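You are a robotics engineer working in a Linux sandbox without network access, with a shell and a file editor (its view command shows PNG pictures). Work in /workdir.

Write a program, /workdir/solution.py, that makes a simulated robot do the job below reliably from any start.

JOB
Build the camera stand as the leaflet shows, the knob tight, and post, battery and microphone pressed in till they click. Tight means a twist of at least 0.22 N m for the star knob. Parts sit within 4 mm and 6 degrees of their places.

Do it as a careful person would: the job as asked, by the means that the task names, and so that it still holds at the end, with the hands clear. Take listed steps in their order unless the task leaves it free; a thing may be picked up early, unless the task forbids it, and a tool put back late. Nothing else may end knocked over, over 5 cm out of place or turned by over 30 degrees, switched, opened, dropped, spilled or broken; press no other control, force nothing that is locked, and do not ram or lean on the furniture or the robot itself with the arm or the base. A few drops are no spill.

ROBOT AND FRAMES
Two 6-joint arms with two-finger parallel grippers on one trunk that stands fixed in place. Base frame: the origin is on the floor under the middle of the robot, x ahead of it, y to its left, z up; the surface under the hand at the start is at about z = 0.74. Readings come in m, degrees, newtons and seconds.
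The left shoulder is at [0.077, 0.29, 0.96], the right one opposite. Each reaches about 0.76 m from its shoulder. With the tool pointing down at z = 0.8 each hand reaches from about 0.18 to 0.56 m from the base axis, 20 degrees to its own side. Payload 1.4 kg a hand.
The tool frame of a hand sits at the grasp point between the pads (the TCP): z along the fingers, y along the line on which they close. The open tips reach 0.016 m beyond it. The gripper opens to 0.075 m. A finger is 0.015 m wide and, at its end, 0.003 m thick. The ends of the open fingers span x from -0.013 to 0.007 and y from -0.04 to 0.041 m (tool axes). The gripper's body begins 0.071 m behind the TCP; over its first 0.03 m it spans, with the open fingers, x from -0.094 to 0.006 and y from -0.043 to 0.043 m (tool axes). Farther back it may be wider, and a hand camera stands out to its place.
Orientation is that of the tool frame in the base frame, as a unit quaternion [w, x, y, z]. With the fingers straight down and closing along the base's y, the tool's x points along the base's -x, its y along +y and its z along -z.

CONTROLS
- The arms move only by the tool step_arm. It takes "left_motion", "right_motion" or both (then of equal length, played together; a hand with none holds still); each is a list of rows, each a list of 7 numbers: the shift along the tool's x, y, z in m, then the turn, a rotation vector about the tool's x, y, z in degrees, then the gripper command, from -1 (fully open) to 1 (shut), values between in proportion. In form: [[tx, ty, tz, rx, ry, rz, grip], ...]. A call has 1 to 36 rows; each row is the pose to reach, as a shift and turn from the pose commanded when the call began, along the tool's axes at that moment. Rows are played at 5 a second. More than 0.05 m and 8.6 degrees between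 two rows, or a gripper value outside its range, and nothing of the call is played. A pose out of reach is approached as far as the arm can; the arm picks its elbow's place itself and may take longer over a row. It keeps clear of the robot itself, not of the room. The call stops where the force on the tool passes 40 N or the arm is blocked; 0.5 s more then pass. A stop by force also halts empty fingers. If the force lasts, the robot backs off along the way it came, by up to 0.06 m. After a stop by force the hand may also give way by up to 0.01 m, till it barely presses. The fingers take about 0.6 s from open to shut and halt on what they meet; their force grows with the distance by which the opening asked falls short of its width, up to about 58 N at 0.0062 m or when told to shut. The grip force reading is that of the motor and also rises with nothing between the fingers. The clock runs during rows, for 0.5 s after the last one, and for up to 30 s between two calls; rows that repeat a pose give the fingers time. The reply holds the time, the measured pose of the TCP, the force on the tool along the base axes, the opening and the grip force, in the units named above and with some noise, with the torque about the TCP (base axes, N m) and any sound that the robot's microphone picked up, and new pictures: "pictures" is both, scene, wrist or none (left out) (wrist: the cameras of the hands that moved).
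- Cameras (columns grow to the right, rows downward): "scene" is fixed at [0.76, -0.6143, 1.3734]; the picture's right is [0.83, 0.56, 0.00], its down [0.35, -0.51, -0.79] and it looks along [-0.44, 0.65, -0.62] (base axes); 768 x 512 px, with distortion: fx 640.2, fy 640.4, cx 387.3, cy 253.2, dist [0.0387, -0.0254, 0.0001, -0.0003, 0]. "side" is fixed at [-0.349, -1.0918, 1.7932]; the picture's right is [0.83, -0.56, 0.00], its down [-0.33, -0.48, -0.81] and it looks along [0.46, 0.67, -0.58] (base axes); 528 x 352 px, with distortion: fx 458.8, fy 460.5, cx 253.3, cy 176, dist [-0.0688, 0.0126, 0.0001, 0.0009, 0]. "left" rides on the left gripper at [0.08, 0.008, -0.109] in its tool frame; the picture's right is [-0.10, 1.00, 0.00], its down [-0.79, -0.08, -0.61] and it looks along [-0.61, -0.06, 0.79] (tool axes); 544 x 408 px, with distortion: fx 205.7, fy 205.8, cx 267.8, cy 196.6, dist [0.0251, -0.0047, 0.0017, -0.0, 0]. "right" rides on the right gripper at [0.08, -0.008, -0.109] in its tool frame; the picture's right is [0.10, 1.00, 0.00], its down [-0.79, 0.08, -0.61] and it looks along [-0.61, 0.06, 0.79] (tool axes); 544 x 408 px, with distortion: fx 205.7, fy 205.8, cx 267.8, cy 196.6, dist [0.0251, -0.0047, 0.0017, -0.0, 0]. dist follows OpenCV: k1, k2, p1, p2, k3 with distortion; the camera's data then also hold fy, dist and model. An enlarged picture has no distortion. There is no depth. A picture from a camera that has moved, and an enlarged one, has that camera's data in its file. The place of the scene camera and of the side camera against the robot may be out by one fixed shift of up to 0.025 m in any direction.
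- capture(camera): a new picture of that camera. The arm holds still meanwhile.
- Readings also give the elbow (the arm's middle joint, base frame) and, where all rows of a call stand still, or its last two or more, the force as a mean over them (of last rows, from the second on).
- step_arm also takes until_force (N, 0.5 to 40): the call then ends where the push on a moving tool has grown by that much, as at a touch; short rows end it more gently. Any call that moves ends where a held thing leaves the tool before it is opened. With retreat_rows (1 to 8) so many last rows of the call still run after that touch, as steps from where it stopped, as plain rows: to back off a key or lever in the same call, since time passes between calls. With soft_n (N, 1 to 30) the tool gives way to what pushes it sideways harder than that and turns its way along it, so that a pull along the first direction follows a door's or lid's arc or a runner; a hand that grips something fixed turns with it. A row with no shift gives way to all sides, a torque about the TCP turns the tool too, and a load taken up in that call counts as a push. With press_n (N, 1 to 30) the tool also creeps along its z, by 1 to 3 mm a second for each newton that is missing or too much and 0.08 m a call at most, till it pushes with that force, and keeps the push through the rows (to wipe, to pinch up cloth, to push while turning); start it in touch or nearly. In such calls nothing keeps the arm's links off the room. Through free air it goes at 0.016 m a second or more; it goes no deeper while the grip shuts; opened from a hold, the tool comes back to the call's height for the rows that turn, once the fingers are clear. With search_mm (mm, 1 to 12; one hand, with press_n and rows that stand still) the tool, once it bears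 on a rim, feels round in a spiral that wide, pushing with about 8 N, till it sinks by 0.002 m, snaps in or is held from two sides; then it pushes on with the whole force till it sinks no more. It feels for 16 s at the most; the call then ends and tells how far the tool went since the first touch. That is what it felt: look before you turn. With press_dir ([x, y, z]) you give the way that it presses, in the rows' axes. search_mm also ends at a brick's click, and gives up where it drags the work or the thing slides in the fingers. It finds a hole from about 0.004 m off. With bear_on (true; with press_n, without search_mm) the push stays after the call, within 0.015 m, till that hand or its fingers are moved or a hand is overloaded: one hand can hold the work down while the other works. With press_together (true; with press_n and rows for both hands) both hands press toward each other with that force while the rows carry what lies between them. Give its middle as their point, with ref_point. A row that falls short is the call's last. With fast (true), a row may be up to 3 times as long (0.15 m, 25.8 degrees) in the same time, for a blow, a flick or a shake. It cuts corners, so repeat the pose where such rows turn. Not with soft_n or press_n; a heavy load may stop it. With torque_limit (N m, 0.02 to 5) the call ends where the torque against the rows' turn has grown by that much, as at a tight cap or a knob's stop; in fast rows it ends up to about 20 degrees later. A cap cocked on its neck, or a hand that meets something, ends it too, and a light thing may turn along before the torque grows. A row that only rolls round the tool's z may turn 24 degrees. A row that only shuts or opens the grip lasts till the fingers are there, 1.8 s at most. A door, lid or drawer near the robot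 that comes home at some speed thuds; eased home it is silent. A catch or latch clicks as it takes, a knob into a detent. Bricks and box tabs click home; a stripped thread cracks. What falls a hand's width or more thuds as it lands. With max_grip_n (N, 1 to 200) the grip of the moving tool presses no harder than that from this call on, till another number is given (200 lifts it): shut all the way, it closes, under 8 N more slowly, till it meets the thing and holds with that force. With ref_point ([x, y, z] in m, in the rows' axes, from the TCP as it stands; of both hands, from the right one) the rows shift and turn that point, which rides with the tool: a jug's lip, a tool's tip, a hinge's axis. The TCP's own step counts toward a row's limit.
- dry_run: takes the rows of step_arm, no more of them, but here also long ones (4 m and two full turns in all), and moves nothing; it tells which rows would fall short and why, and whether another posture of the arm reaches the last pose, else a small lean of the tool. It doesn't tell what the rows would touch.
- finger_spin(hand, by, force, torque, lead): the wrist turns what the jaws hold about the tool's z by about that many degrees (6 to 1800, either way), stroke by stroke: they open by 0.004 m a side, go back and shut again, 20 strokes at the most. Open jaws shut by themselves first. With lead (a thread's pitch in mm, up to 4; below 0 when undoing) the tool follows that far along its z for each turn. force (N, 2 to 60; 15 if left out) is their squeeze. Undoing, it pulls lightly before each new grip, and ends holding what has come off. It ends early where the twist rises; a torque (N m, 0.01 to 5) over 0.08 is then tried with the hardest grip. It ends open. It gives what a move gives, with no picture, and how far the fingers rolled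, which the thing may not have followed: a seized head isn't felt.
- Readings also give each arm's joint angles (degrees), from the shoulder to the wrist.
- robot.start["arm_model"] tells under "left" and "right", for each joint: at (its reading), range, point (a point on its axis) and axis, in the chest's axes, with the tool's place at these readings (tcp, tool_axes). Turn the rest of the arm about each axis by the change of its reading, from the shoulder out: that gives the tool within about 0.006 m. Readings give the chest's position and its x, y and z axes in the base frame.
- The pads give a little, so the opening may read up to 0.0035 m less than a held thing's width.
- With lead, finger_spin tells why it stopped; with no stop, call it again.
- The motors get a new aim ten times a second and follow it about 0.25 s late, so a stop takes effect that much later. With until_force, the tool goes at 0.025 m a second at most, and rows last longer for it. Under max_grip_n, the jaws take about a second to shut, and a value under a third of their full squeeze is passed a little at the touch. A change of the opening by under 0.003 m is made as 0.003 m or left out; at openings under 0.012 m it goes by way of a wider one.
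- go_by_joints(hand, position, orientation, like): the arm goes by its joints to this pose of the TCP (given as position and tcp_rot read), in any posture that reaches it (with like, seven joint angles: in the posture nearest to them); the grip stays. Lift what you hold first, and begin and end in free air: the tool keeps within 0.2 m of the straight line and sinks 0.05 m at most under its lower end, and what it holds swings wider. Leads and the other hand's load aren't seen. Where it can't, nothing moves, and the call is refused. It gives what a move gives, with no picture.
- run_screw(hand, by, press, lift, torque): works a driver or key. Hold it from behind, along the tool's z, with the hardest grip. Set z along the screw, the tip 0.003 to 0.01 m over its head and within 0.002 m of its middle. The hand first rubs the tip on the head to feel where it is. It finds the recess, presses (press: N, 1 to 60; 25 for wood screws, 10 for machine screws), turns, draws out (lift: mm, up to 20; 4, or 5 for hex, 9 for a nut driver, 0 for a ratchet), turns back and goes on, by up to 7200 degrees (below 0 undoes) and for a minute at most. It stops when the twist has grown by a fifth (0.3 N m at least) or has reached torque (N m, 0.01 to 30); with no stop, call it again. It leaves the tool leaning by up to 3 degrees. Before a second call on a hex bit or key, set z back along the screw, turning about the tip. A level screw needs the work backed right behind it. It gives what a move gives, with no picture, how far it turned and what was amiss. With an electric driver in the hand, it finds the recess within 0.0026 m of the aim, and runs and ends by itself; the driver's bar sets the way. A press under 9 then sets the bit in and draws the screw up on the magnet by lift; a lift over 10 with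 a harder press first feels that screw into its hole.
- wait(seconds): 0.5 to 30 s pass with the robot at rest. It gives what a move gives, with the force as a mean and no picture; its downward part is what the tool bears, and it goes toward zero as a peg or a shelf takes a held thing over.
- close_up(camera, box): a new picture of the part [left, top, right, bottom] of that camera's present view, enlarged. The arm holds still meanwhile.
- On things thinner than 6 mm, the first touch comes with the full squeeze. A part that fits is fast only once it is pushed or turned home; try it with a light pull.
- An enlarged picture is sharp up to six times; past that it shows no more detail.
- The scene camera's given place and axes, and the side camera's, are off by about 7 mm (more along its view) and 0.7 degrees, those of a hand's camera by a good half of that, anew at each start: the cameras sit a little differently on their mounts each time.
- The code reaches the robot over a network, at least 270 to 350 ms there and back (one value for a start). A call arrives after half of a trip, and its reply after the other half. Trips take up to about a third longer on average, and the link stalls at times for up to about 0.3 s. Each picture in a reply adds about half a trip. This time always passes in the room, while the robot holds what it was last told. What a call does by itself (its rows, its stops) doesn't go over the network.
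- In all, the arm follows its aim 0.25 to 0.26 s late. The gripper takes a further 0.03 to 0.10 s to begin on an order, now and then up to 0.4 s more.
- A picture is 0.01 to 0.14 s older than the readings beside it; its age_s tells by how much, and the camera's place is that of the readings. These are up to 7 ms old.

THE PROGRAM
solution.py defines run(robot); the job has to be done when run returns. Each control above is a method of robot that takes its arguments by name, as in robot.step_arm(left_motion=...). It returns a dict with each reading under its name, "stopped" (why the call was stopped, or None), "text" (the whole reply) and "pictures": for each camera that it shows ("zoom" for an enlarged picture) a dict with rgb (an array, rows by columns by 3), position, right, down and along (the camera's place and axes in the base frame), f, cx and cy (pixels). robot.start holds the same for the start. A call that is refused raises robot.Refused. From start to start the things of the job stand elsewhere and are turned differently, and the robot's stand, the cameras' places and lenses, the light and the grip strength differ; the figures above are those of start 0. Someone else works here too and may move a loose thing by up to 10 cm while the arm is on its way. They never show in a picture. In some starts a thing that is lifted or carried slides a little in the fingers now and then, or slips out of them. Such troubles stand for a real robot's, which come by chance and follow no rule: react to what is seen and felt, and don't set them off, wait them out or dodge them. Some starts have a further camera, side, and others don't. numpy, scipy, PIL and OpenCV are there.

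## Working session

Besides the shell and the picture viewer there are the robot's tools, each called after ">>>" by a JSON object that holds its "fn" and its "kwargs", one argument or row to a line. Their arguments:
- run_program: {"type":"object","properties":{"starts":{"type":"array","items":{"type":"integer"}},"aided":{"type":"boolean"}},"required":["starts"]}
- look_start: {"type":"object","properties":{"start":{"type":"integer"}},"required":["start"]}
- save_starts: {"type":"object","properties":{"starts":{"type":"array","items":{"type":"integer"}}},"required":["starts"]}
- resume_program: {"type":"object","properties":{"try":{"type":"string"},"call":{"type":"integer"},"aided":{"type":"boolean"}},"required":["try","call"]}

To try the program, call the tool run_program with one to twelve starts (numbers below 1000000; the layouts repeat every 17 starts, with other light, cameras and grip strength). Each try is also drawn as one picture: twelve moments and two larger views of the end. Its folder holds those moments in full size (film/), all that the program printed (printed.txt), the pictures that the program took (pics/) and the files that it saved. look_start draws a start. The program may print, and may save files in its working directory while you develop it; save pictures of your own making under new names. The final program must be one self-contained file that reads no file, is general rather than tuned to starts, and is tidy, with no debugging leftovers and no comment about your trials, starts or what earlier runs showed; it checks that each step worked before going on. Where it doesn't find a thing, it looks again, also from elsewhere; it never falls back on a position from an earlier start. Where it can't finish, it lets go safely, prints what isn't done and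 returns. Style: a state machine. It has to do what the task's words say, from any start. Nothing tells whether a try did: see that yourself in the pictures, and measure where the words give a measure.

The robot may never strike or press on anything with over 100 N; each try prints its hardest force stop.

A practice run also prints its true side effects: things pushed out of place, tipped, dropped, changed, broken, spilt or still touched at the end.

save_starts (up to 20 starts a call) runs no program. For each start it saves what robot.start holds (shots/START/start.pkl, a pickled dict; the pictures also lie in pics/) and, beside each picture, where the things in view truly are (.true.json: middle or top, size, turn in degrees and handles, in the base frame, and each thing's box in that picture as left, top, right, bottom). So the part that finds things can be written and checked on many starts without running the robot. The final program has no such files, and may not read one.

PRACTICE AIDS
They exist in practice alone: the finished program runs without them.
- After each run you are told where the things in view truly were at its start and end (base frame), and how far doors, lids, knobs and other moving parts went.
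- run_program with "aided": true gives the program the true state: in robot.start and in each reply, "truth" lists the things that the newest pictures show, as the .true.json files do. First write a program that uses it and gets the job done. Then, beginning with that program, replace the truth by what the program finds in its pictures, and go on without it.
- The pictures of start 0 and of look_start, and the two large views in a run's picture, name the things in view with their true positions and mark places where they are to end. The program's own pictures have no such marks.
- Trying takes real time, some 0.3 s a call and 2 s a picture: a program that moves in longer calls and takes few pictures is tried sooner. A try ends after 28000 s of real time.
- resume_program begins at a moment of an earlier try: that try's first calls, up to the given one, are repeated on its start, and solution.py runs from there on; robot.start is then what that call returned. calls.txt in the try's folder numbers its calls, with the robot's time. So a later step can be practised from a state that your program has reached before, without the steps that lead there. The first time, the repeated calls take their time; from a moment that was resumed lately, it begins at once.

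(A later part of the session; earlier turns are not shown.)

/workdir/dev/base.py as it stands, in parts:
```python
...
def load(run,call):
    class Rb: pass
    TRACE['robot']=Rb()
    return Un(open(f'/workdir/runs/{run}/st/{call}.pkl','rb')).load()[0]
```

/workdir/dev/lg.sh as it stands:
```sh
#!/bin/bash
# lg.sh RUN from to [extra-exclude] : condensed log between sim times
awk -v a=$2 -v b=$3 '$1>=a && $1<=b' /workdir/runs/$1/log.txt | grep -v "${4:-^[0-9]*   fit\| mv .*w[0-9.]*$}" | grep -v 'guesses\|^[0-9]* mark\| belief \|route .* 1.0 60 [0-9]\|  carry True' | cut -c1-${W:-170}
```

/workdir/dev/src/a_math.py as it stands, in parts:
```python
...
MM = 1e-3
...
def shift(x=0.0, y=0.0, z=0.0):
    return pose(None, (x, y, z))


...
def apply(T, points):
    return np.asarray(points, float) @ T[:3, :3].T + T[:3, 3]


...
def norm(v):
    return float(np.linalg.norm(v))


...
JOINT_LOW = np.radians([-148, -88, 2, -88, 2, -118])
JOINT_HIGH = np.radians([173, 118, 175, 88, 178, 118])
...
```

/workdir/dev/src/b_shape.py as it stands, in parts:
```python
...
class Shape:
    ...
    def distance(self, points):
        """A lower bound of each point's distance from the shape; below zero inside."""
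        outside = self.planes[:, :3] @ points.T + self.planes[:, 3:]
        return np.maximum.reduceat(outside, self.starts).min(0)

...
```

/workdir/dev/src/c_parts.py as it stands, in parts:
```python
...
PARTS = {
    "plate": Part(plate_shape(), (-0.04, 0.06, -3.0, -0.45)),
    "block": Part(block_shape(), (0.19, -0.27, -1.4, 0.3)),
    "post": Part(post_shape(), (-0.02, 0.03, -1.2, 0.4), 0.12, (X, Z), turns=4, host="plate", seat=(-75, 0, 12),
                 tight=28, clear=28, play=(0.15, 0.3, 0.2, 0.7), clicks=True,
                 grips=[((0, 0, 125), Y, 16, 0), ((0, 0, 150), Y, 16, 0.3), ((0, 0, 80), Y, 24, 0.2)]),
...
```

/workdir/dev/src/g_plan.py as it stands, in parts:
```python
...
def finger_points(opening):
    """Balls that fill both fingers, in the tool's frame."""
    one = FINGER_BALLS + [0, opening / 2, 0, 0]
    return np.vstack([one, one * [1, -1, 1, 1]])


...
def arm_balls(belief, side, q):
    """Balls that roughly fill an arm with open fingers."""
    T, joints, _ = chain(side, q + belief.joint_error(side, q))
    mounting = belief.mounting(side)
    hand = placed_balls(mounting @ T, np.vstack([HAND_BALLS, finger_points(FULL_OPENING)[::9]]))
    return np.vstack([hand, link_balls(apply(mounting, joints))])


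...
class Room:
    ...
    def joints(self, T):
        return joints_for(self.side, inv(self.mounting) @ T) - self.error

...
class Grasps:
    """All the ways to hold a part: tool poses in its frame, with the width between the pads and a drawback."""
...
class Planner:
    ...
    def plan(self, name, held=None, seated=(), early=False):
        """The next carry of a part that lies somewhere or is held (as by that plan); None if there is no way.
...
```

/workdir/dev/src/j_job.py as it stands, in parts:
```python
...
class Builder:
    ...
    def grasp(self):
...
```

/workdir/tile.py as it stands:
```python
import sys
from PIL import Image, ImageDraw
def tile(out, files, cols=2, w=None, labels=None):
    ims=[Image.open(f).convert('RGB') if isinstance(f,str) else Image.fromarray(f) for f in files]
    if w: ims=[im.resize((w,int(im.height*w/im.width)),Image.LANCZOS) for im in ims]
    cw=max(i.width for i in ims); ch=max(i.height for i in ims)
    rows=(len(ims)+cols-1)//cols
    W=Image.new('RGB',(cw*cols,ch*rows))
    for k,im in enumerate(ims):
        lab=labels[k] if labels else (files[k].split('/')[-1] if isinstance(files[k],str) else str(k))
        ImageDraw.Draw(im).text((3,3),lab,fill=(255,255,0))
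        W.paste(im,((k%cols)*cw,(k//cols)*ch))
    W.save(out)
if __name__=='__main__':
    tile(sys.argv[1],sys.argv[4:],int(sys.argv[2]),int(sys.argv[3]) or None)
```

```bash
cd /workdir; cat dev/src/c_parts.py; sed -n 290,340p dev/src/g_plan.py
```

```text
# --------------------------------------------------- the parts, measured in mm

def plate_shape():
    s = Shape(3)
    s.box(0, 0, 200, 140, 0, 12, 3.0)
    grid = rectangle(23, -12, 85.3, 85.3)
    for k in range(4):
        s.edge((*grid[k], 12.2), (*grid[k - 1], 12.2), Z, Z)
    s.step = 1.5
    s.frame(-75, 0, (38, 38), (24.8, 24.8), 12, 40, 0.5)
    s.rod(78, 50, 11, 12, 31.5)
    s.circle(78, 50, 3.2, 31.5, (-1, 0), (0, 1))
    return s.done()


def block_shape():
    s = Shape(3)
    s.frame(0, 32.5, (52, 65), (28, 28), 0, 34, ends=(1,))
    s.box(0, -32.5, 52, 65, 0, 28, ends=(1,))
    s.outline(rectangle(0, 0, 52, 130), 0, 1, 1.0, ends=(0,))
    s.outline(rectangle(0, -32.5, 8.8, 8.8)[::-1], 27, 28, 0.3, ends=(1,))
    return s.done()


def post_shape():
    s = Shape()
    s.box(0, 0, 24, 24, 0, 100)
    s.box(0, 0, 16, 16, 100, 166)
    s.step = 1
    s.turned(0, 0, [(3.8, 166), (3.8, 177.5), (2, 180)], (0, 2))
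    return s.done()


def spacer_shape():
    s = Shape(1.5)
    s.frame(0, 0, (28, 28), (16.7, 16.7), 0, 28)
    return s.done()


def hub_and_bar(end):
    s = Shape(1.5)
    s.frame(0, 0, (30, 30), (16.7, 16.7), 0, 20)
    s.step = 2
    for y in (-1, 1):
        for z, normal in ((0, -Z), (11.6, Z)):
            s.edge((16, 8 * y, z), (end - 1, 8 * y, z), y * Y, normal, 1.0)
    s.block((15, end), (-8, 8), (0, 11.6))
    return s


def lamp_shape():
    s = hub_and_bar(65)
    for radius, out in ((45, 1), (27, -1)):
        s.circle(110, 0, radius - 0.4 * out, 11, (out, 0), (0, 1))
        s.circle(110, 0, radius - 0.4 * out, 0.4, (out, 0), (0, -1))
    for k in range(12):
        s.solid([(110 + r * np.cos(a), r * np.sin(a), z)
                 for a in (k * np.pi / 6, (k + 1) * np.pi / 6) for r in (28.2, 44.6) for z in (0, 11)])
    return s.done()


def arm_shape():
    s = hub_and_bar(77)
    s.frame(110.5, 0, (66, 56), (58.2, 48.1), 0, 18)
    s.outline(rectangle(110.5, 0, 48, 39.5)[::-1], 2, 3, 0.3, ends=(1,))
    for g in (-0.5, 0.5):
        s.block((110.5 + 48 * g, 110.5 + 58.2 * g), (-24, 24), (0, 3))
        s.block((81.5, 139.5), (39.5 * g, 48 * g), (0, 3))
    return s.done()


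def knob_shape():
    s = Shape(1.5)
    s.rod(0, 0, 11.5, 0, 14.5, rims=(0,))
    star = [(20, 17.9, 16, 17.9)[k % 4] * rz(k * np.pi / 12)[:2, 0] for k in range(24)]
    s.outline(star, 14.5, 26, 0, uprights=False)
    for k in range(6):
        R = rz(k * np.pi / 3)
        s.edge(R @ [20, 0, 15.5], R @ [20, 0, 25], R @ rz(0.7) @ X, R @ rz(-0.7) @ X)
        lobe = [(0, 0)] + [star[(4 * k + j) % 24] for j in (-2, 0, 2)]
        s.solid([(x, y, z) for x, y in lobe for z in (14.5, 26)])
    return s.done()


def camera_shape():
    s = Shape()
    s.rod(0, 0, 17.7, 0, 22, rims=(0,))
    s.box(0, 0, 56, 46, 22, 73, 1.5)
    s.frame(0, 0, (50, 40), (43, 33), 73, 80, 0.6)
    return s.done()


def battery_shape():
    s = Shape(1.5)
    s.box(0, 0, 42, 32, 0, 20, 1.3)
    return s.done()


def microphone_shape():
    s = Shape(1.5)
    s.turned(0, 0, [(1.2, 0), (3, 1.5), (3, 18)], (0,))
    s.turned(0, 0, [(7.9, 18), (7.9, 62.5), (6, 66)], (0,))
    s.turned(0, 0, [(7.5, 66), (12.7, 71.5), (12.7, 84), (11, 93), (5, 98)], (0, 4), (1, 2, 3))
    return s.done()


class Part:
    """A thing of the kit. Lengths are given in mm and kept in m.

    tint: red over green and blue over green, then the least and most brightness, as logarithms against the table.
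    ups: which of its directions point up when it rests on the table; the first is how it is laid out.
    turns, flips: its shape looks the same after 1/turns of a turn about z, and (flips) upside down.
    grips: (place, line of closing, width, drawback); a drawback of 3 or more serves only to fetch the part.
    host, seat: what it is mounted on, and where. It meets its close fit `tight` above the seat, and is free
    of the host `clear` above it. play: how it may sit in its seat (sideways, in height, leaning, turned).
    mark: (middle, half width, half height) of a face with print or a display.
    accent: some points of another colour, and its tint.
    """

    def __init__(self, shape, tint, mass=0.0, ups=(Z,), turns=1, flips=False, grips=(), host=None, seat=(0, 0, 0),
                 tight=0.0, clear=0.0, play=(0.3, 0.4, 1.5, 1.0), clicks=False, mark=None, accent=None):
        self.shape, self.tint, self.mass, self.host, self.clicks = shape, tint, mass, host, clicks
        self.stands_out = np.hypot(*tint[:2]) > 0.2 or tint[3] < -0.3
        self.seat, self.tight, self.clear = shift(*np.array(seat) * MM), tight * MM, clear * MM
        self.play = spread(play[0], play[0], play[1], play[2], play[2], play[3])
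        self.mark = None if mark is None else np.array(mark, float) * MM
        self.accent = accent and (np.array(accent[0]) * MM, accent[1])
        self.turns = [pose(rz(2 * np.pi * k / turns)) for k in range(turns)]
        self.flip = shift(*shape.middle) @ pose(rx(np.pi)) @ shift(*-shape.middle)
        self.likenesses = self.turns + [self.flip @ S for S in self.turns] * flips
        self.goals = [S for S in self.likenesses if mark is None or norm(apply(S, self.mark[0]) - self.mark[0]) < MM]
        self.grips = [(np.array(at) * MM, np.array(line, float), width * MM, cost) for at, line, width, cost in grips]
        self.rests = [self.resting(up) for up in ups]
        self.skin = self.surface_points()

    def resting(self, up):
        """Its pose on a table at height 0 with this direction up, and its centre of mass over the origin."""
        R = Rotation.align_vectors([Z, X], [unit(up), np.cross(Y + 0.01 * Z, up)], [1, 1e-6])[0].as_matrix()
        T = pose(R, -R @ self.shape.centre)
        return shift(z=-apply(T, self.shape.corners)[:, 2].min()) @ T

    def laid(self, rest, T):
        """A resting pose, turned and shifted on its floor to be nearest to the pose T."""
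        rest = pose(rz(yaw_of(T @ inv(rest)))) @ rest
        rest[:2, 3] += (apply(T, self.shape.centre) - apply(rest, self.shape.centre))[:2]
        return rest

    def dropped(self, T, floor):
        """Where it rests if it falls straight down from the pose T."""
        rest = max((rest @ S for rest in self.rests for S in self.likenesses), key=lambda S: S[2, :3] @ T[2, :3])
        return self.laid(shift(z=floor) @ rest, T)

    def tumbled(self, T):
        """The resting poses on the same spot as T that differ from it by quarter turns, and may look much like it."""
        place = np.r_[apply(T, self.shape.centre)[:2], apply(T, self.shape.corners)[:, 2].min()]
        level_axis = T[:3, np.argmin(np.abs(T[2, :3]))]
        return [pose(rz(np.arctan2(level_axis[1], level_axis[0]) + turn), place) @ rest
                for rest in self.rests for turn in np.arange(0, self.period(rest) - 0.01, np.pi / 2)]

    def period(self, rest):
        """The turn about the upright after which it looks the same in this resting pose."""
        return 2 * np.pi / (len(self.turns) if abs(rest[2, 2]) > 0.9 else 1)

    def surface_points(self):
        """Points on its edges and through its body, some 7 mm apart."""
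        low, high = self.shape.corners.min(0), self.shape.corners.max(0)
        grid = np.stack(np.meshgrid(*[np.arange(a + 3 * MM, b, 9 * MM) for a, b in zip(low, high)]), -1).reshape(-1, 3)
        points = np.vstack([self.shape.corners, self.shape.point, grid[self.shape.distance(grid) < 0]])
        return points[np.unique(np.floor(points / (7 * MM)), axis=0, return_index=True)[1]]


BAR_GRIPS = [((0, 0, 11), Y, 30, 0), ((0, 0, 15), Y, 30, 0.2), ((29, 0, 6), Y, 16, 0.4), ((50, 0, 6), Y, 16, 1.0),
             ((0, 0, 17), X, 30, 1.0), ((0, 0, 19), X, 30, 1.3)]
RING_GRIPS = [(110 * X + 36 * rz(a)[:, 0] + 6 * Z, rz(a)[:, 0], 18, 3) for a in np.arange(-6, 7) * np.pi / 8]
TRAY_GRIPS = [((110, 0, 10), Y, 56, 3), ((110, 0, 15), X, 66, 4)]
PARTS = {
    "plate": Part(plate_shape(), (-0.04, 0.06, -3.0, -0.45)),
    "block": Part(block_shape(), (0.19, -0.27, -1.4, 0.3)),
    "post": Part(post_shape(), (-0.02, 0.03, -1.2, 0.4), 0.12, (X, Z), turns=4, host="plate", seat=(-75, 0, 12),
                 tight=28, clear=28, play=(0.15, 0.3, 0.2, 0.7), clicks=True,
                 grips=[((0, 0, 125), Y, 16, 0), ((0, 0, 150), Y, 16, 0.3), ((0, 0, 80), Y, 24, 0.2)]),
    "lamp": Part(lamp_shape(), (-0.01, 0.02, -0.4, 1.0), 0.06, (Z, (-0.06, 0, -1)), host="post", seat=(0, 0, 100), tight=66, clear=80,
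                 grips=BAR_GRIPS + RING_GRIPS),
    "spacer": Part(spacer_shape(), (0.17, -0.85, -1.8, 0.3), 0.02, (Z, X), turns=4, flips=True, host="post",
                   seat=(0, 0, 120), tight=46, clear=60, grips=[((0, 0, 14), Y, 28, 0), ((0, 0, 19), Y, 28, 0.15)]),
    "arm": Part(arm_shape(), (-0.25, 0.35, -2.5, -0.3), 0.05,
                (Z, (-0.02, 0, -1), (0.14, 1, 0), (0.14, -1, 0)), host="post", seat=(0, 0, 148), tight=18, clear=32,
                grips=BAR_GRIPS + TRAY_GRIPS),
    "knob": Part(knob_shape(), (0.82, -0.04, -2.0, 0.0), 0.02, (Z, -Z, (0, 1, 0.43)), turns=6, host="post", seat=(0, 0, 168),
                 tight=12, clear=12, play=(0.3, 8, 0.7, 90), grips=[((0, 0, 20), Y, 38.5, 0), ((0, 0, 20), X, 40, 3), ((0, 0, 6), X, 23, 3)]),
    "camera": Part(camera_shape(), (-0.03, 0.07, -2.2, 0.1), 0.12, (Z, X, Y, -Z), turns=2, host="arm", seat=(110.5, 0, -19),
                   tight=15, clear=37, play=(0.7, 0.6, 0.7, 1.3), grips=[((0, 0, 55), Y, 46, 0), ((0, 0, 55), X, 56, 0.1)],
                   mark=((0, -23, 47.5), (23, 0, 0), (0, 0, 21))),
    "battery": Part(battery_shape(), (-0.38, -0.16, -1.9, 0.0), 0.05, (Z, X, Y), turns=2, flips=True, host="camera",
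                    seat=(0, 0, 73), tight=7, clear=7, clicks=True,
                    grips=[((0, 0, z), *across, (z - 13) / 15) for z in (13, 15.5, 18) for across in ((Y, 32), (X, 42))],
                    mark=((0, 0, 20), (17, 0, 0), (0, 12, 0))),
    "microphone": Part(microphone_shape(), (-0.02, 0.04, -3.0, -0.45), 0.03, ((1, 0, 0.075),), turns=24, host="plate",
                       seat=(78, 50, 13.5), tight=18, clear=18, play=(0.3, 1, 1, 90), clicks=True,
                       accent=([(0, 0, 4), (0, 0, 8), (0, 0, 12), (0, 0, 15)], (0.22, -0.57, -1.9, 0.6)),
                       grips=[((0, 0, 40), Y, 16, 0), ((0, 0, 48), Y, 16, 0.1), ((0, 0, 78), Y, 25, 0.6)]),
}
TABLE_TINT = (0.0, 0.0, -0.75, 1.5)
STEPS = ["post", "lamp", "spacer", "arm", "knob", "camera", "battery", "microphone"]
POST_IN_BLOCK, PLATE_TOP = shift(0, 32.5 * MM, 8 * MM), 12 * MM


# ------------------------------------------------------- the robot's own shape

FULL_OPENING = 0.075
# A finger's sections: z, back and front x, thickness at the back and at the front.
FINGER = [(15, -6, 7, 2.5, 2.7), (0, -17.3, 7, 3, 5.5), (-12, -25, 7, 3, 7.6), (-48, -56, 7.2, 4, 22.5),
          (-69, -94, 7.2, 6, 27)]


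def add_finger(s, sign, gap):
    def at(x, y, z):
        return x, sign * (y + gap), z
    s.edge(at(7, 0.3, 13.6), at(7, 1.9, 13.6), X, Z - 0.9 * X, count=8)
    s.edge(at(6.7, 3, 14), at(6.8, 7.6, -12.1), X, sign * Y - X, count=25)
    s.edge(at(6.8, 7.6, -12.1), at(7.2, 23.3, -50.5), X, sign * Y - X, count=30)
    back = [at(-6.7, 0, 12), at(-17.3, 0, 0), at(-30, 0, -20), at(-44, 0, -40)]
    for a, b in zip(back, back[1:]):
        s.edge(a, b, -sign * Y, -X, count=12)
    for pair in zip(FINGER, FINGER[1:]):
        s.solid([at(x, y, z) for z, x0, x1, y0, y1 in pair for x, y in ((x1, 0), (x1, y1), (x0, 0), (x0, y0))])
    return s


def hand_shape():
    s = Shape()
    s.block((-94, 10), (-48, 48), (-101, -66))
    s.rod(-44, 0, 34, -215, -101)
    s.block((-96, -70), (-20, 20), (-128, -101))
    return s.done()


def rod_shape(radius, length):
    s = Shape()
    s.rod(0, 0, radius, -radius / 2, length + radius / 2)
    return s.done()


def finger_balls():
    """Balls (x, y, z, radius) that fill a shut finger on the +y side."""
    levels, balls = np.array(FINGER[::-1]), []
    for z in (14.5, 10, 5, 0, -6, -13, -21, -30, -40, -51, -62):
        x0, x1, y0, y1 = (np.interp(z, levels[:, 0], levels[:, k]) for k in range(1, 5))
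        for t in np.linspace(0, 1, int((x1 - x0) / (5 + y1 / 3)) + 2):
            radius = (y0 + t * (y1 - y0)) / 2
            balls.append((x0 + radius + t * (x1 - x0 - 2 * radius), radius, z, radius))
    return np.array(balls) * MM


OPEN_FINGERS = add_finger(add_finger(Shape(), -1, 37.5), 1, 37.5).done()
FINGERS = {sign: add_finger(Shape(), sign, 0).done() for sign in (-1, 1)}
HAND, LINK, WRIST, STALK = hand_shape(), rod_shape(38, 260), rod_shape(48, 74), rod_shape(16, 105)
FINGER_BALLS = finger_balls()
HAND_BALLS = np.array([(x, y, -85, 16) for x in (-80, -55, -30, -8) for y in (-32, 0, 32)]
                      + [(x, y, z, 6) for x, z in ((-89, -58), (-75, -58), (-89, -76), (-45, -76), (1, -76))
                         for y in (-40, -20, 0, 20, 40)]
                      + [(-44, 0, z, 32) for z in (-112, -140, -168, -195)] + [(-82, 0, -112, 20)]
                      + [(x, 0, -113, 10) for x in (5, 25, 45, 62)] + [(87, y, -117, 17) for y in (-9, 9)]) * MM
    def snugness(self, G, width):
        """The drawback of open fingers that come close to another piece of the part, or of pads that barely bear."""
        balls = finger_points(width + SPARE_OPENING)
        gap = (self.part.shape.distance(apply(G, balls[:, :3])) - balls[:, 3]).min()
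        return 0.4 * max(3 - gap / MM, 0) + 4 * max(0.25 - self.purchase(G, width), 0)

    def purchase(self, G, width):
        """The share of the pads that bears on the part."""
        pads = (apply(G, self.PAD + sign * (width / 2 - 3.4 * MM) * Y) for sign in (-1, 1))
        return min((self.part.shape.distance(pad) < 0).mean() for pad in pads)

    def add(self, G, width, cost):
        self.poses = np.concatenate([self.poses, [G]])
        self.widths, self.costs = np.append(self.widths, width), np.append(self.costs, cost)

    def suit(self, T):
        """Which of them come from above and keep the fingers off the floor, for the part at this pose."""
        tools = T @ self.poses
        tips = np.array([(7, 0, 15, 1), (-5, 0, 15, 1), (-17, 0, 0, 1)]) * [MM, MM, MM, 1]
        slope = np.abs(tools[:, 2, 1])
        lowest = (tools[:, 2] @ tips.T).min(1) - slope * (self.widths / 2 + 5 * MM)
        floor = max(TABLE, apply(T, self.part.shape.corners)[:, 2].min() - MM)
        return (tools[:, 2, 2] < -0.2) & (slope < self.steepest) & (lowest > floor + 0.8 * MM)


class Plan:
    """One carry of a part: by which hand, how held, and where to (a likeness of its seat, or a spot on the table).

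    A small part may be taken askew by a turn about the upright; it comes round as the fingers close.
    """

    def __init__(self, side, grasp, width, cost, skew, likeness, spot):
        self.side, self.grasp, self.width, self.cost, self.skew = side, grasp, width, cost, skew
        self.likeness, self.spot = likeness, spot

    def pick(self, here):
        return askew(here @ self.grasp, self.skew)

    def opening(self, here):
        return opening_for(self.width, here @ self.grasp, self.skew)


def askew(tools, skew):
    turned = tools.copy()
    turned[..., :3, :3] = rz(skew) @ tools[..., :3, :3]
    return turned


def opening_for(width, tool, skew=0.0):
    """How wide to come at a part; less so where one finger is nearer to the table than the other."""
    spare = SPARE_OPENING if abs(tool[2, 1]) < 0.2 else SPARE_OPENING / 2
```

```bash
cd /workdir; W=170 dev/lg.sh 024_start44 795 836 'zzzz' | head -60; ls runs/024_start44 runs/024_start44/ov | head -30
```

```text
797   fit 157 right plate OK  s0.72 n309 seen0.37 sur1.9 tint0.87 c0.00 [-1.8 -3.4  0.7] [-0.5  0.4 -0.3] 
797   fit 158 right microphone OK  s0.73 n179 seen1.00 sur0.9 tint0.73 c1.00 [-0.4  0.5  0.7] [ 0.1 -0.  -0.1] 
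797   fit 159 scene microphone OK  s0.80 n89 seen0.47 sur0.6 tint0.49 c1.00 [-0.  -0.1  0. ] [-0.  0.  0.] 
801   fit 160 right microphone OK  s0.68 n185 seen1.00 sur1.6 tint0.73 c1.00 [-1.2  0.2  0. ] [-0.   0.1  0.1] 
806   fit 161 right microphone OK  s0.65 n190 seen1.00 sur0.3 tint0.72 c1.00 [-0.2 -0.1  0.1] [-0.  0. -0.] 
806 pick miss [0.28 0.08 0.86] [0.09 0.09 0.18]
806 == grasp microphone call 365
808 grasped 0.0217 0.016
810 !! MISHAP the fingers did not close on the microphone as planned
810 == recover microphone call 367
814 == next_step microphone call 369
814   fit 162 scene plate OK  s0.70 n624 seen0.75 sur0.5 tint0.96 c0.00 [-0.1 -0.1 -0. ] [-0.  0. -0.] 
814   fit 162 scene block OK  s0.70 n301 seen1.00 sur0.2 tint0.96 c0.00 [0. 0. 0.] [-0.  0. -0.] 
814 == look_ahead microphone call 370
814 == choose microphone call 370
814 plan microphone 0 False ('right', 4.9, 0.016, [10.0, 3.0, 46.0], 'skew', 10, 'tilt', 29, None)
814 == approach microphone call 370
821   fit 163 right plate OK  s0.55 n223 seen0.27 sur1.2 tint1.00 c0.00 [-0.9  0.1  1.2] [-0.1  0.2 -0. ] 
821   fit 164 right microphone OK  s0.84 n167 seen0.91 sur0.7 tint0.72 c1.00 [-1.   0.  -0.4] [-0.4 -0.   0.2] 
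821   fit 165 scene microphone BAD s0.45 n75 seen0.39 sur2.7 tint0.45 c1.00 [ 0.7 -0.2 -1.9] [1.4 1.7 0.3] 
821   fit 166 left microphone OK  s0.65 n90 seen0.51 sur0.6 tint1.00 c0.00 [0.4 0.  1.1] [ 0.5 -0.2  0.1] 
826   fit 167 right microphone OK  s0.82 n152 seen0.88 sur0.6 tint0.72 c1.00 [-0.5 -0.1  0.1] [-0.4 -0.  -0.1] 
832   shifted microphone microphone
832   fit 168 right microphone OK  s0.80 n153 seen0.83 sur1.0 tint0.72 c1.00 [-0.4  2.4 -0.2] [-0.2 -0.1  2.7] 
832 pick miss [ 0.21 -0.57 -1.17] [-1.29 -1.06  2.15]
832 == grasp microphone call 380
834 grasped 0.019 0.016
835 !! MISHAP the fingers did not close on the microphone as planned
835 == recover microphone call 382
runs/024_start44:
calls.txt
film
film.png
log.txt
moves.pkl
ov
pics
printed.txt
solution.py
st

runs/024_start44/ov:
001.jpg
002.jpg
003.jpg
004.jpg
005.jpg
006.jpg
007.jpg
008.jpg
009.jpg
010.jpg
011.jpg
012.jpg
013.jpg
014.jpg
015.jpg
016.jpg
017.jpg
```

```bash
cd /workdir; python3 tile.py view/v.png 2 1400 runs/024_start44/ov/{161,164,168,165}.jpg
```

```text
(no output)
```

View /workdir/view/v.png

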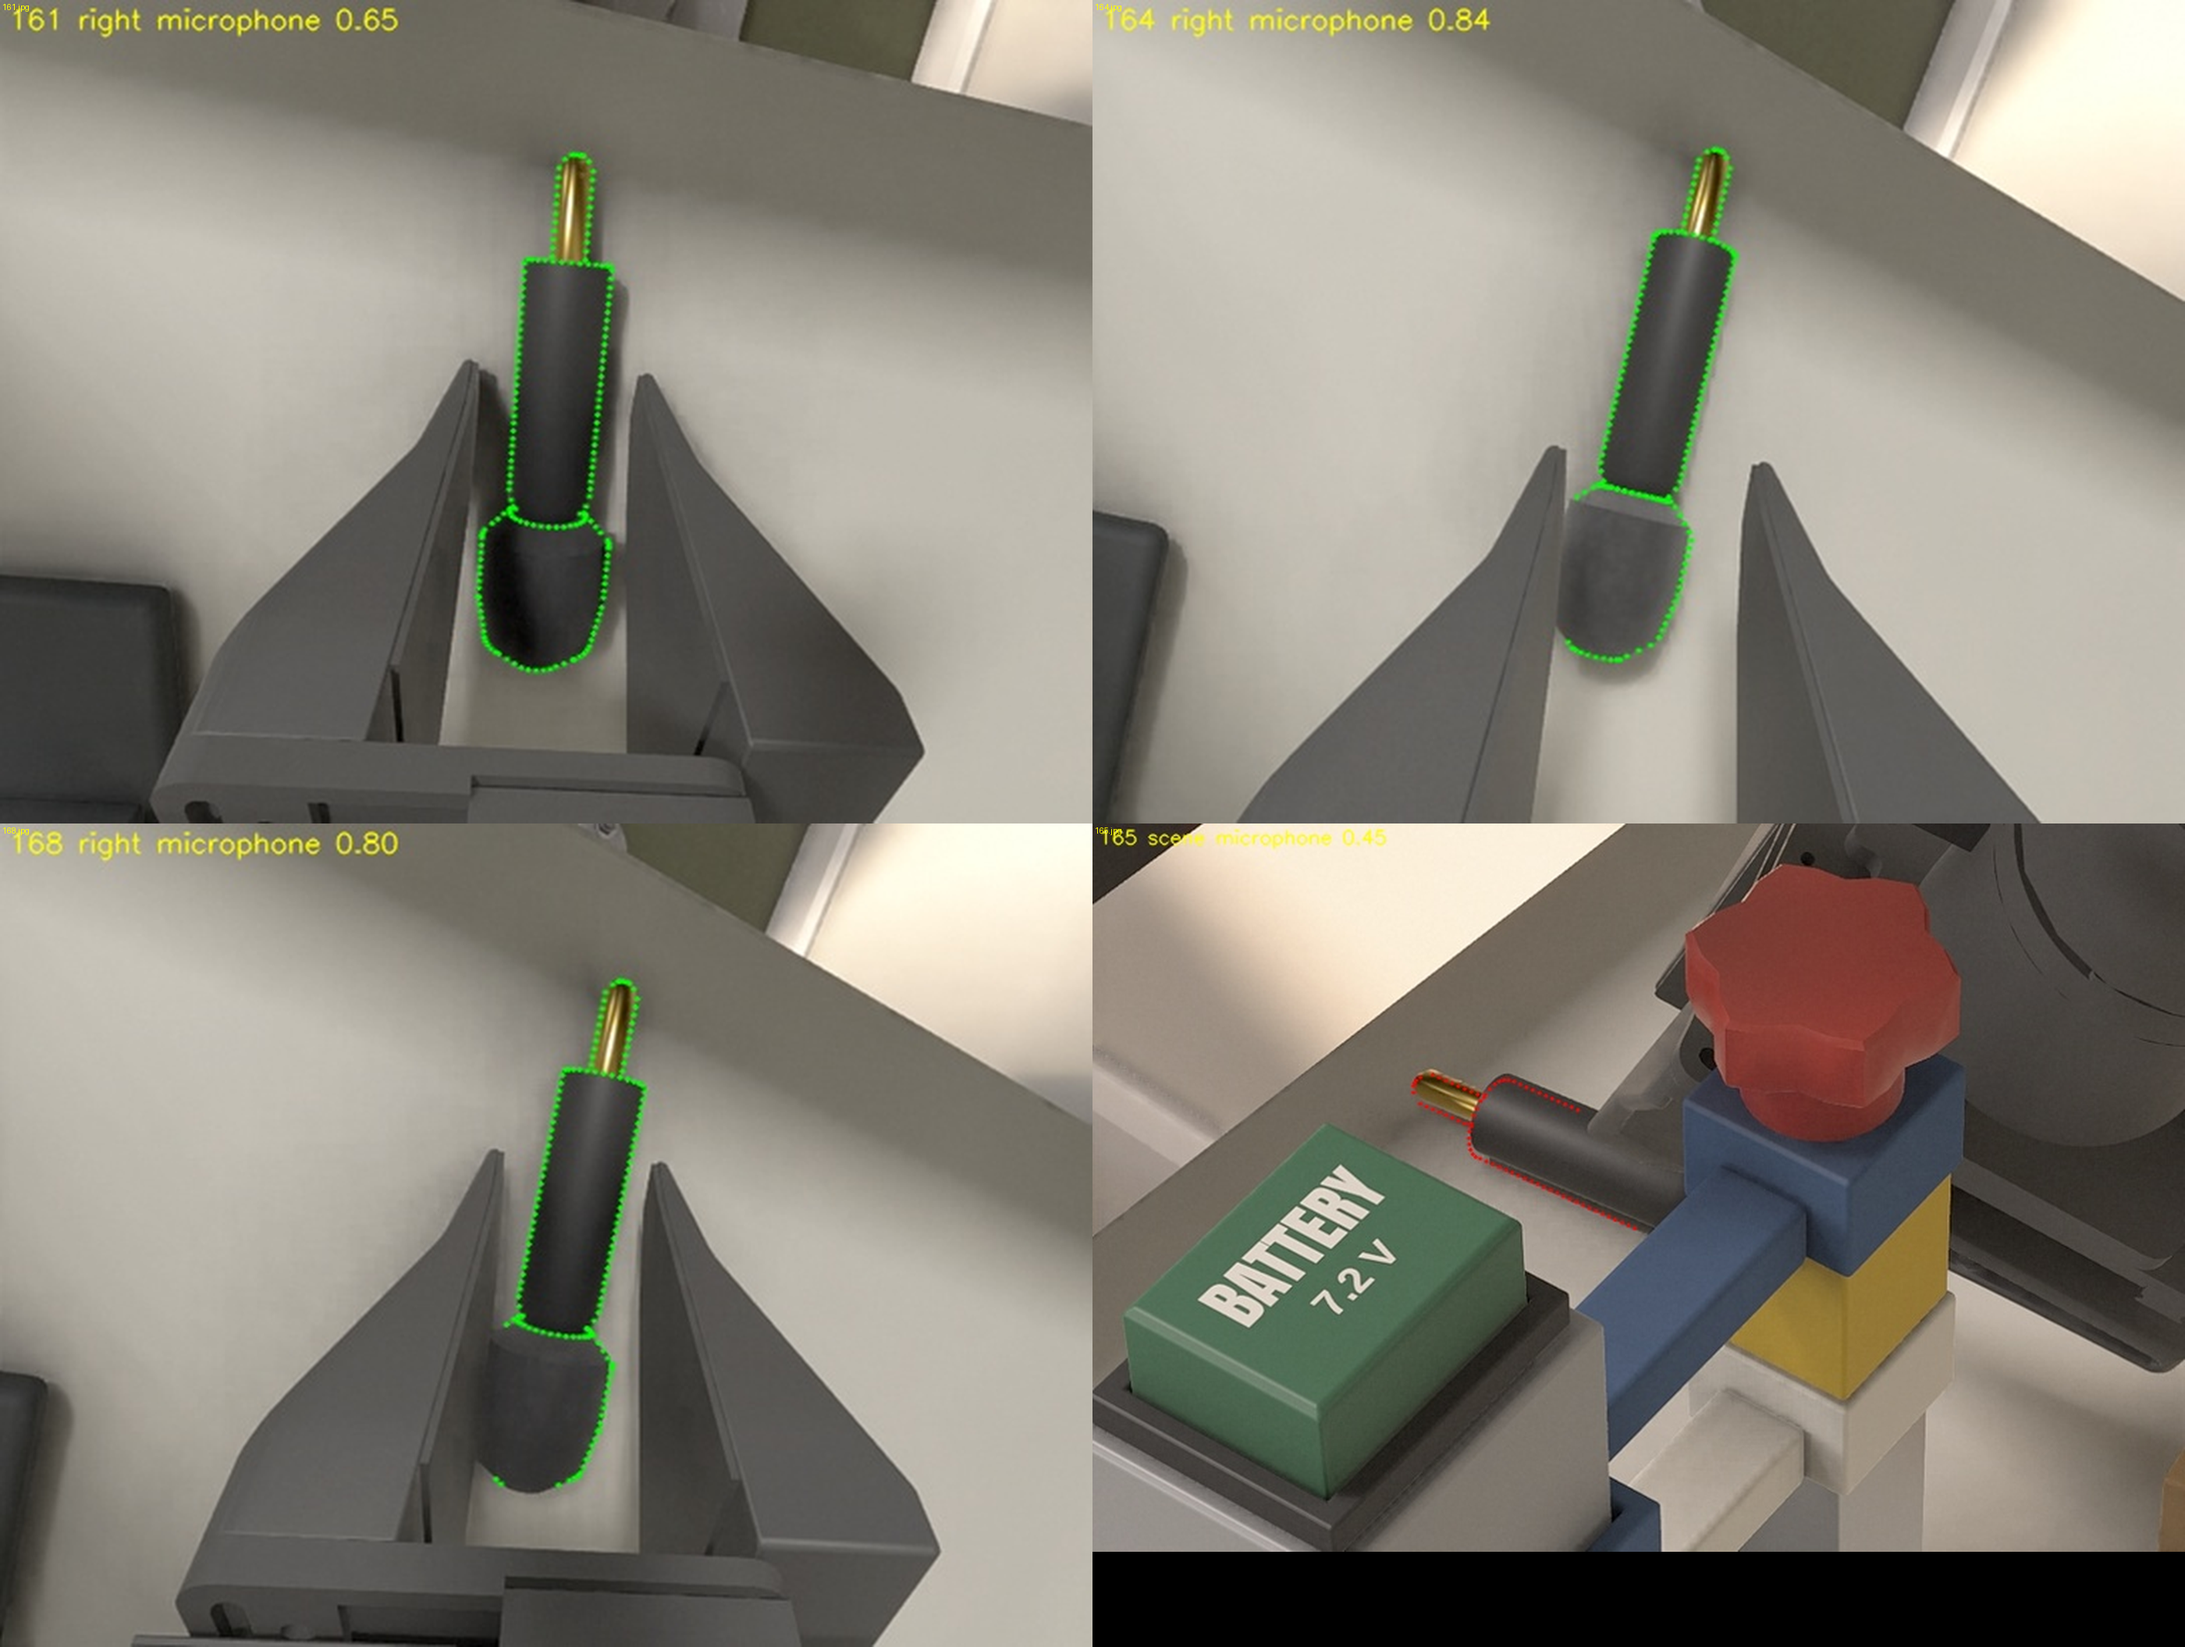

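```bash
cd /workdir/dev; ls ../runs/024_start44/st | tr '\n' ' '; cat > u1.py <<'E'
from base import *
import re
part=PARTS['microphone'];g=Grasps(part)
def pen(part,G,width,dx,dz):
    balls=finger_points(width+2*MM)
    return (part.shape.distance(apply(G@shift(dx*MM,0,dz*MM),balls[:,:3]))-balls[:,3]).min()/MM
for c in (356,370,393):
    b=load('024_start44',c);b.name='microphone'
    p=b.planner.plan('microphone')
    print(c,p.side,(p.grasp[:3,3]*1e3).round(),p.width,p.cost,[round(pen(part,p.grasp,p.width,dx,dz),1) for dx,dz in ((0,0),(-1,1),(-2,2),(-3,3),(-4,4),(2,2))])
# successful mic grasps from logs
for f in sorted(glob.glob('/workdir/runs/02[0-4]*/log.txt')):
    last=None
    for l in open(f):
        if ' plan microphone' in l: last=l
        if ' grasped ' in l and last and 'microphone' in cur: print(f.split('/')[3],l.strip(),last.split('False')[-1].strip()[:90])
        if ' == ' in l: cur=l
E
python3 u1.py
```

```text
104.pkl 108.pkl 122.pkl 134.pkl 138.pkl 153.pkl 165.pkl 169.pkl 181.pkl 188.pkl 196.pkl 202.pkl 208.pkl 214.pkl 222.pkl 228.pkl 234.pkl 240.pkl 248.pkl 254.pkl 26.pkl 260.pkl 266.pkl 274.pkl 281.pkl 295.pkl 306.pkl 311.pkl 325.pkl 336.pkl 340.pkl 349.pkl 356.pkl 367.pkl 37.pkl 370.pkl 382.pkl 385.pkl 390.pkl 393.pkl 406.pkl 409.pkl 41.pkl 421.pkl 426.pkl 434.pkl 440.pkl 49.pkl 56.pkl 68.pkl 73.pkl 93.pkl 356 right [ 8.  0. 50.] 0.016 0.25 [np.float64(-0.8), np.float64(-1.7), np.float64(-2.6), np.float64(-2.9), np.float64(-3.1), np.float64(0.5)]
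370 right [10.  3. 46.] 0.016 0.45 [np.float64(-0.2), np.float64(-1.0), np.float64(-1.8), np.float64(-2.1), np.float64(-2.5), np.float64(-0.3)]
393 left [ 8.  0. 49.] 0.016 0.25 [np.float64(1.1), np.float64(0.1), np.float64(-0.9), np.float64(-1.9), np.float64(-2.8), np.float64(1.5)]
020_start17 971 grasped 0.0147 0.016 ('left', 5.46, 0.016, [8.0, -0.0, 49.0], 'skew', 0, 'tilt', 4, [0.42, 0.14])
020_start17 1018 grasped 0.0146 0.016 ('right', 2.16, 0.016, [7.0, -0.0, 49.0], 'skew', 0, 'tilt', 48, None)
020_start19 831 grasped 0.0145 0.016 ('left', 8.09, 0.016, [8.0, 0.0, 32.0], 'skew', 10, 'tilt', 49, [0.33, 0.34])
020_start19 878 grasped 0.0207 0.016 ('left', 2.69, 0.016, [8.0, 0.0, 43.0], 'skew', 0, 'tilt', 26, None)
020_start19 899 grasped 0.0147 0.016 ('left', 3.69, 0.016, [10.0, 3.0, 46.0], 'skew', 0, 'tilt', 29, None)
020_start20 1078 grasped 0.0146 0.016 ('right', 2.54, 0.016, [7.0, -0.0, 49.0], 'skew', 0, 'tilt', 48, None)
020_start20 1145 grasped 0.0146 0.016 ('right', 2.25, 0.016, [7.0, -0.0, 49.0], 'skew', 0, 'tilt', 48, None)
020_start20 1204 grasped 0.0146 0.016 ('right', 2.27, 0.016, [7.0, -0.0, 49.0], 'skew', 0, 'tilt', 48, None)
020_start20 1265 grasped 0.0146 0.016 ('right', 2.26, 0.016, [7.0, -0.0, 49.0], 'skew', 0, 'tilt', 48, None)
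020_start20 1324 grasped 0.0148 0.016 ('right', 2.27, 0.016, [7.0, -0.0, 49.0], 'skew', 0, 'tilt', 48, None)
020_start20 1383 grasped 0.0146 0.016 ('right', 2.32, 0.016, [7.0, -0.0, 49.0], 'skew', 0, 'tilt', 48, None)
020_start26 951 grasped 0.0144 0.016 ('left', 9.32, 0.016, [9.0, -2.0, 55.0], 'skew', 0, 'tilt', 36, [0.43, 0.23])
020_start26 1006 grasped 0.0144 0.016 ('right', 2.96, 0.016, [8.0, -0.0, 48.0], 'skew', 0, 'tilt', 41, None)
020_start28 990 grasped 0.0245 0.025 ('left', 7.86, 0.025, [11.0, -3.0, 76.0], 'skew', 0, 'tilt', 19, [0.34, 0.09])
020_start28 1041 grasped 0.0146 0.016 ('right', 2.14, 0.016, [7.0, -0.0, 49.0], 'skew', 0, 'tilt', 48, None)
020_start29 992 grasped 0.0147 0.016 ('left', 6.24, 0.016, [8.0, 0.0, 38.0], 'skew', 0, 'tilt', 12, [0.34, 0.09])
020_start29 1041 grasped 0.0147 0.016 ('right', 2.41, 0.016, [8.0, -0.0, 48.0], 'skew', 0, 'tilt', 41, None)
020_start30 947 grasped 0.0238 0.025 ('left', 11.61, 0.025, [13.0, 7.0, 77.0], 'skew', 0, 'tilt', 32, [0.32, 0.22])
020_start30 995 grasped 0.0145 0.016 ('right', 2.39, 0.016, [8.0, -0.0, 48.0], 'skew', 0, 'tilt', 41, None)
024_start21 1020 grasped 0.0146 0.016 ('left', 5.66, 0.016, [11.0, 0.0, 38.0], 'skew', 0, 'tilt', 12, [0.34, 0.18])
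024_start21 1068 grasped 0.0148 0.016 ('right', 2.19, 0.016, [7.0, -0.0, 57.0], 'skew', 0, 'tilt', 48, None)
024_start23 858 grasped 0.0146 0.016 ('left', 4.34, 0.016, [12.0, -0.0, 48.0], 'skew', 0, 'tilt', 33, None)
024_start31 909 grasped 0.0148 0.016 ('left', 5.83, 0.016, [8.0, 0.0, 40.0], 'skew', 0, 'tilt', 3, [0.43, 0.29])
024_start31 955 grasped 0.0146 0.016 ('left', 2.39, 0.016, [8.0, -0.0, 48.0], 'skew', 0, 'tilt', 41, None)
024_start32 921 grasped 0.0146 0.016 ('left', 10.23, 0.016, [10.0, 6.0, 49.0], 'skew', 0, 'tilt', 30, [0.43, 0.23])
024_start32 971 grasped 0.0146 0.016 ('right', 2.4, 0.016, [8.0, -0.0, 48.0], 'skew', 0, 'tilt', 41, None)
024_start33 965 grasped 0.0147 0.016 ('left', 5.77, 0.016, [8.0, 0.0, 39.0], 'skew', 0, 'tilt', 4, [0.25, 0.09])
024_start33 1015 grasped 0.0147 0.016 ('right', 2.16, 0.016, [7.0, -0.0, 49.0], 'skew', 0, 'tilt', 48, None)
024_start35 966 grasped 0.0148 0.016 ('left', 5.75, 0.016, [8.0, -0.0, 50.0], 'skew', 0, 'tilt', 3, [0.4, -0.09])
024_start35 1027 grasped 0.0146 0.016 ('right', 2.28, 0.016, [7.0, -0.0, 49.0], 'skew', 0, 'tilt', 48, None)
024_start36 970 grasped 0.0143 0.016 ('left', 8.16, 0.016, [8.0, 0.0, 32.0], 'skew', 10, 'tilt', 49, [0.33, 0.3])
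024_start36 1019 grasped 0.0205 0.016 ('left', 2.69, 0.016, [8.0, 0.0, 43.0], 'skew', 0, 'tilt', 26, None)
024_start36 1054 grasped 0.0244 0.025 ('left', 4.27, 0.025, [8.0, 0.0, 79.0], 'skew', 0, 'tilt', 11, None)
024_start37 919 grasped 0.0146 0.016 ('right', 2.64, 0.016, [7.0, -0.0, 49.0], 'skew', 0, 'tilt', 48, None)
024_start39 988 grasped 0.0147 0.016 ('left', 7.66, 0.016, [11.0, 3.0, 50.0], 'skew', 0, 'tilt', 15, [0.43, -0.12])
024_start39 1040 grasped 0.0147 0.016 ('right', 2.13, 0.016, [7.0, -0.0, 49.0], 'skew', 0, 'tilt', 48, None)
024_start41 925 grasped 0.0148 0.016 ('right', 7.17, 0.016, [8.0, 0.0, 40.0], 'skew', -10, 'tilt', 3, [0.4, -0.28])
024_start41 1018 grasped 0.0144 0.016 ('left', 4.29, 0.016, [10.0, -3.0, 50.0], 'skew', 0, 'tilt', 43, None)
024_start42 1030 grasped 0.0251 0.025 ('right', 3.92, 0.025, [4.0, -0.0, 85.0], 'skew', 10, 'tilt', 48, None)
024_start42 1180 grasped 0.0241 0.025 ('right', 2.65, 0.025, [4.0, -0.0, 85.0], 'skew', 0, 'tilt', 48, None)
024_start44 808 grasped 0.0217 0.016 ('right', 3.45, 0.016, [8.0, 0.0, 50.0], 'skew', 0, 'tilt', 18, None)
024_start44 834 grasped 0.019 0.016 ('right', 4.9, 0.016, [10.0, 3.0, 46.0], 'skew', 10, 'tilt', 29, None)
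024_start44 888 grasped 0.0196 0.016 ('left', 5.83, 0.016, [8.0, 0.0, 49.0], 'skew', 0, 'tilt', 11, [0.43, 0.25])
024_start44 918 grasped 0.0243 0.025 ('right', 5.94, 0.025, [11.0, 0.0, 79.0], 'skew', 0, 'tilt', 3, None)
```

```bash
cd /workdir/dev; cat > u2.py <<'E'
from base import *
for run,c in (('024_start42',472),('024_start42',481),('024_start42',505)):
    b=load(run,c);bl=b.belief
    A=arm_balls(bl,'left',bl.joints['left']);B=arm_balls(bl,'right',bl.joints['right'])
    D=np.linalg.norm(A[:,None,:3]-B[:,:3],axis=2)-A[:,3:]-B[:,3];i,j=np.unravel_index(D.argmin(),D.shape)
    print(run,c,'gap',D.min(),i-len(A),j-len(B),A[i],B[j],np.degrees(bl.joints['left']),np.degrees(bl.joints['right']))
M=pickle.load(open('/workdir/runs/024_start42/moves.pkl','rb'))
q={}
b=load('024_start42',472);bl=b.belief
def gaps(ql,qr):
    A=arm_balls(bl,'left',ql);B=arm_balls(bl,'right',qr)
    D=np.linalg.norm(A[:,None,:3]-B[:,:3],axis=2)-A[:,3:]-B[:,3];i,j=np.unravel_index(D.argmin(),D.shape)
    return round(D.min()*1e3),i-len(A),j-len(B),(A[i]*1e3).round(),(B[j]*1e3).round()
for run,ts in (('024_start42',(1053,1066,1080,1085,1098,1114,1131)),('024_start35',(979,))):
    M=pickle.load(open(f'/workdir/runs/{run}/moves.pkl','rb'));q={}
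    for m in M:
        q[m[1]]=m[3]
        if round(m[0]) in ts: print(run,round(m[0]),m[1],gaps(q['left'],q['right']))
M=pickle.load(open(f'/workdir/runs/024_start32/moves.pkl','rb'))
for m in M:
    if 470<m[0]<481: print(round(m[0]),np.degrees(m[3]),np.degrees(m[4]),m[5])
print(np.degrees(JOINT_LOW),np.degrees(JOINT_HIGH))
E
python3 u2.py; W=190 lg.sh 2>/dev/null; cd ..; W=190 dev/lg.sh 024_start35 950 1000
```

```text
024_start42 472 gap 0.01811930469991061 -17 -32 [0.29 0.19 1.06 0.  ] [0.31 0.16 1.03 0.03] [ 14.89 -25.5  109.49  63.09  90.41  -0.7 ] [ 61.18  57.4   50.6   37.9  128.71  42.5 ]
024_start42 481 gap 0.014172812917657061 -17 -32 [0.29 0.2  1.05 0.  ] [0.31 0.16 1.04 0.03] [ 13.67 -25.08 111.01  62.39  89.52  -1.61] [ 61.13  57.42  49.89  38.38 128.61  42.5 ]
024_start42 505 gap 0.013740161610995123 -17 -32 [0.29 0.2  1.05 0.  ] [0.31 0.16 1.04 0.03] [ 13.29 -25.07 111.62  61.99  89.41  -1.8 ] [ 61.2   57.41  49.79  38.38 128.7   42.5 ]
024_start42 1053 left (19, np.int64(-17), np.int64(-32), array([ 285.,  195., 1064.,    1.]), array([ 311.,  161., 1034.,   32.]))
024_start42 1066 left (16, np.int64(-17), np.int64(-32), array([ 287.,  198., 1056.,    1.]), array([ 311.,  161., 1035.,   32.]))
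024_start42 1080 left (14, np.int64(-17), np.int64(-32), array([ 286.,  199., 1052.,    1.]), array([ 311.,  161., 1038.,   32.]))
024_start42 1085 right (14, np.int64(-17), np.int64(-32), array([ 286.,  199., 1052.,    1.]), array([ 311.,  161., 1038.,   32.]))
024_start42 1098 left (14, np.int64(-17), np.int64(-32), array([ 286.,  200., 1051.,    1.]), array([ 311.,  161., 1038.,   32.]))
024_start42 1114 left (14, np.int64(-17), np.int64(-32), array([ 286.,  200., 1051.,    1.]), array([ 311.,  162., 1038.,   32.]))
024_start42 1131 left (15, np.int64(-17), np.int64(-32), array([ 286.,  202., 1048.,    1.]), array([ 311.,  162., 1038.,   32.]))
024_start35 979 left (32, np.int64(-12), np.int64(-21), array([ 265., -176., 1017.,   10.]), array([ 277., -212., 1041.,    4.]))
475 [ 25.03  44.83  49.43  74.82  59.69 -71.2 ] [ 25.09  46.86  49.84  75.97  60.59 -72.57] 25
477 [ 24.99  44.71  49.4   74.8   59.71 -71.3 ] [ 25.09  46.86  49.84  75.97  60.59 -72.57] 2
[-148.  -88.    2.  -88.    2. -118.] [173. 118. 175.  88. 178. 118.]
964 pick miss [-0.7  -1.51 -0.49] [ 0.1  -0.32  0.09]
964 == grasp microphone call 456
966 grasped 0.0148 0.016
968 == carry microphone call 458
968 plan microphone 0 False ('left', 5.37, 0.016, [8.0, -0.0, 49.0], 'skew', 0, 'tilt', 3, [0.4, -0.09])
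979     mv l 36 [ 279.  -125.1  959.1] lead [ -5.56  10.92 -10.34   9.49  -7.58   2.1 ] F [-2.9  6.4 -2.6] w14.8 left hand out of reach, approached as far as the arm can: row 34 (row 34: the
982 !! MISHAP out of reach
982 == recover microphone call 463
983 == carry microphone call 464
983 plan microphone 0 False ('left', 5.38, 0.016, [8.0, -0.0, 49.0], 'skew', 0, 'tilt', 28, [0.4, -0.09])
991 == set_down microphone call 469
```

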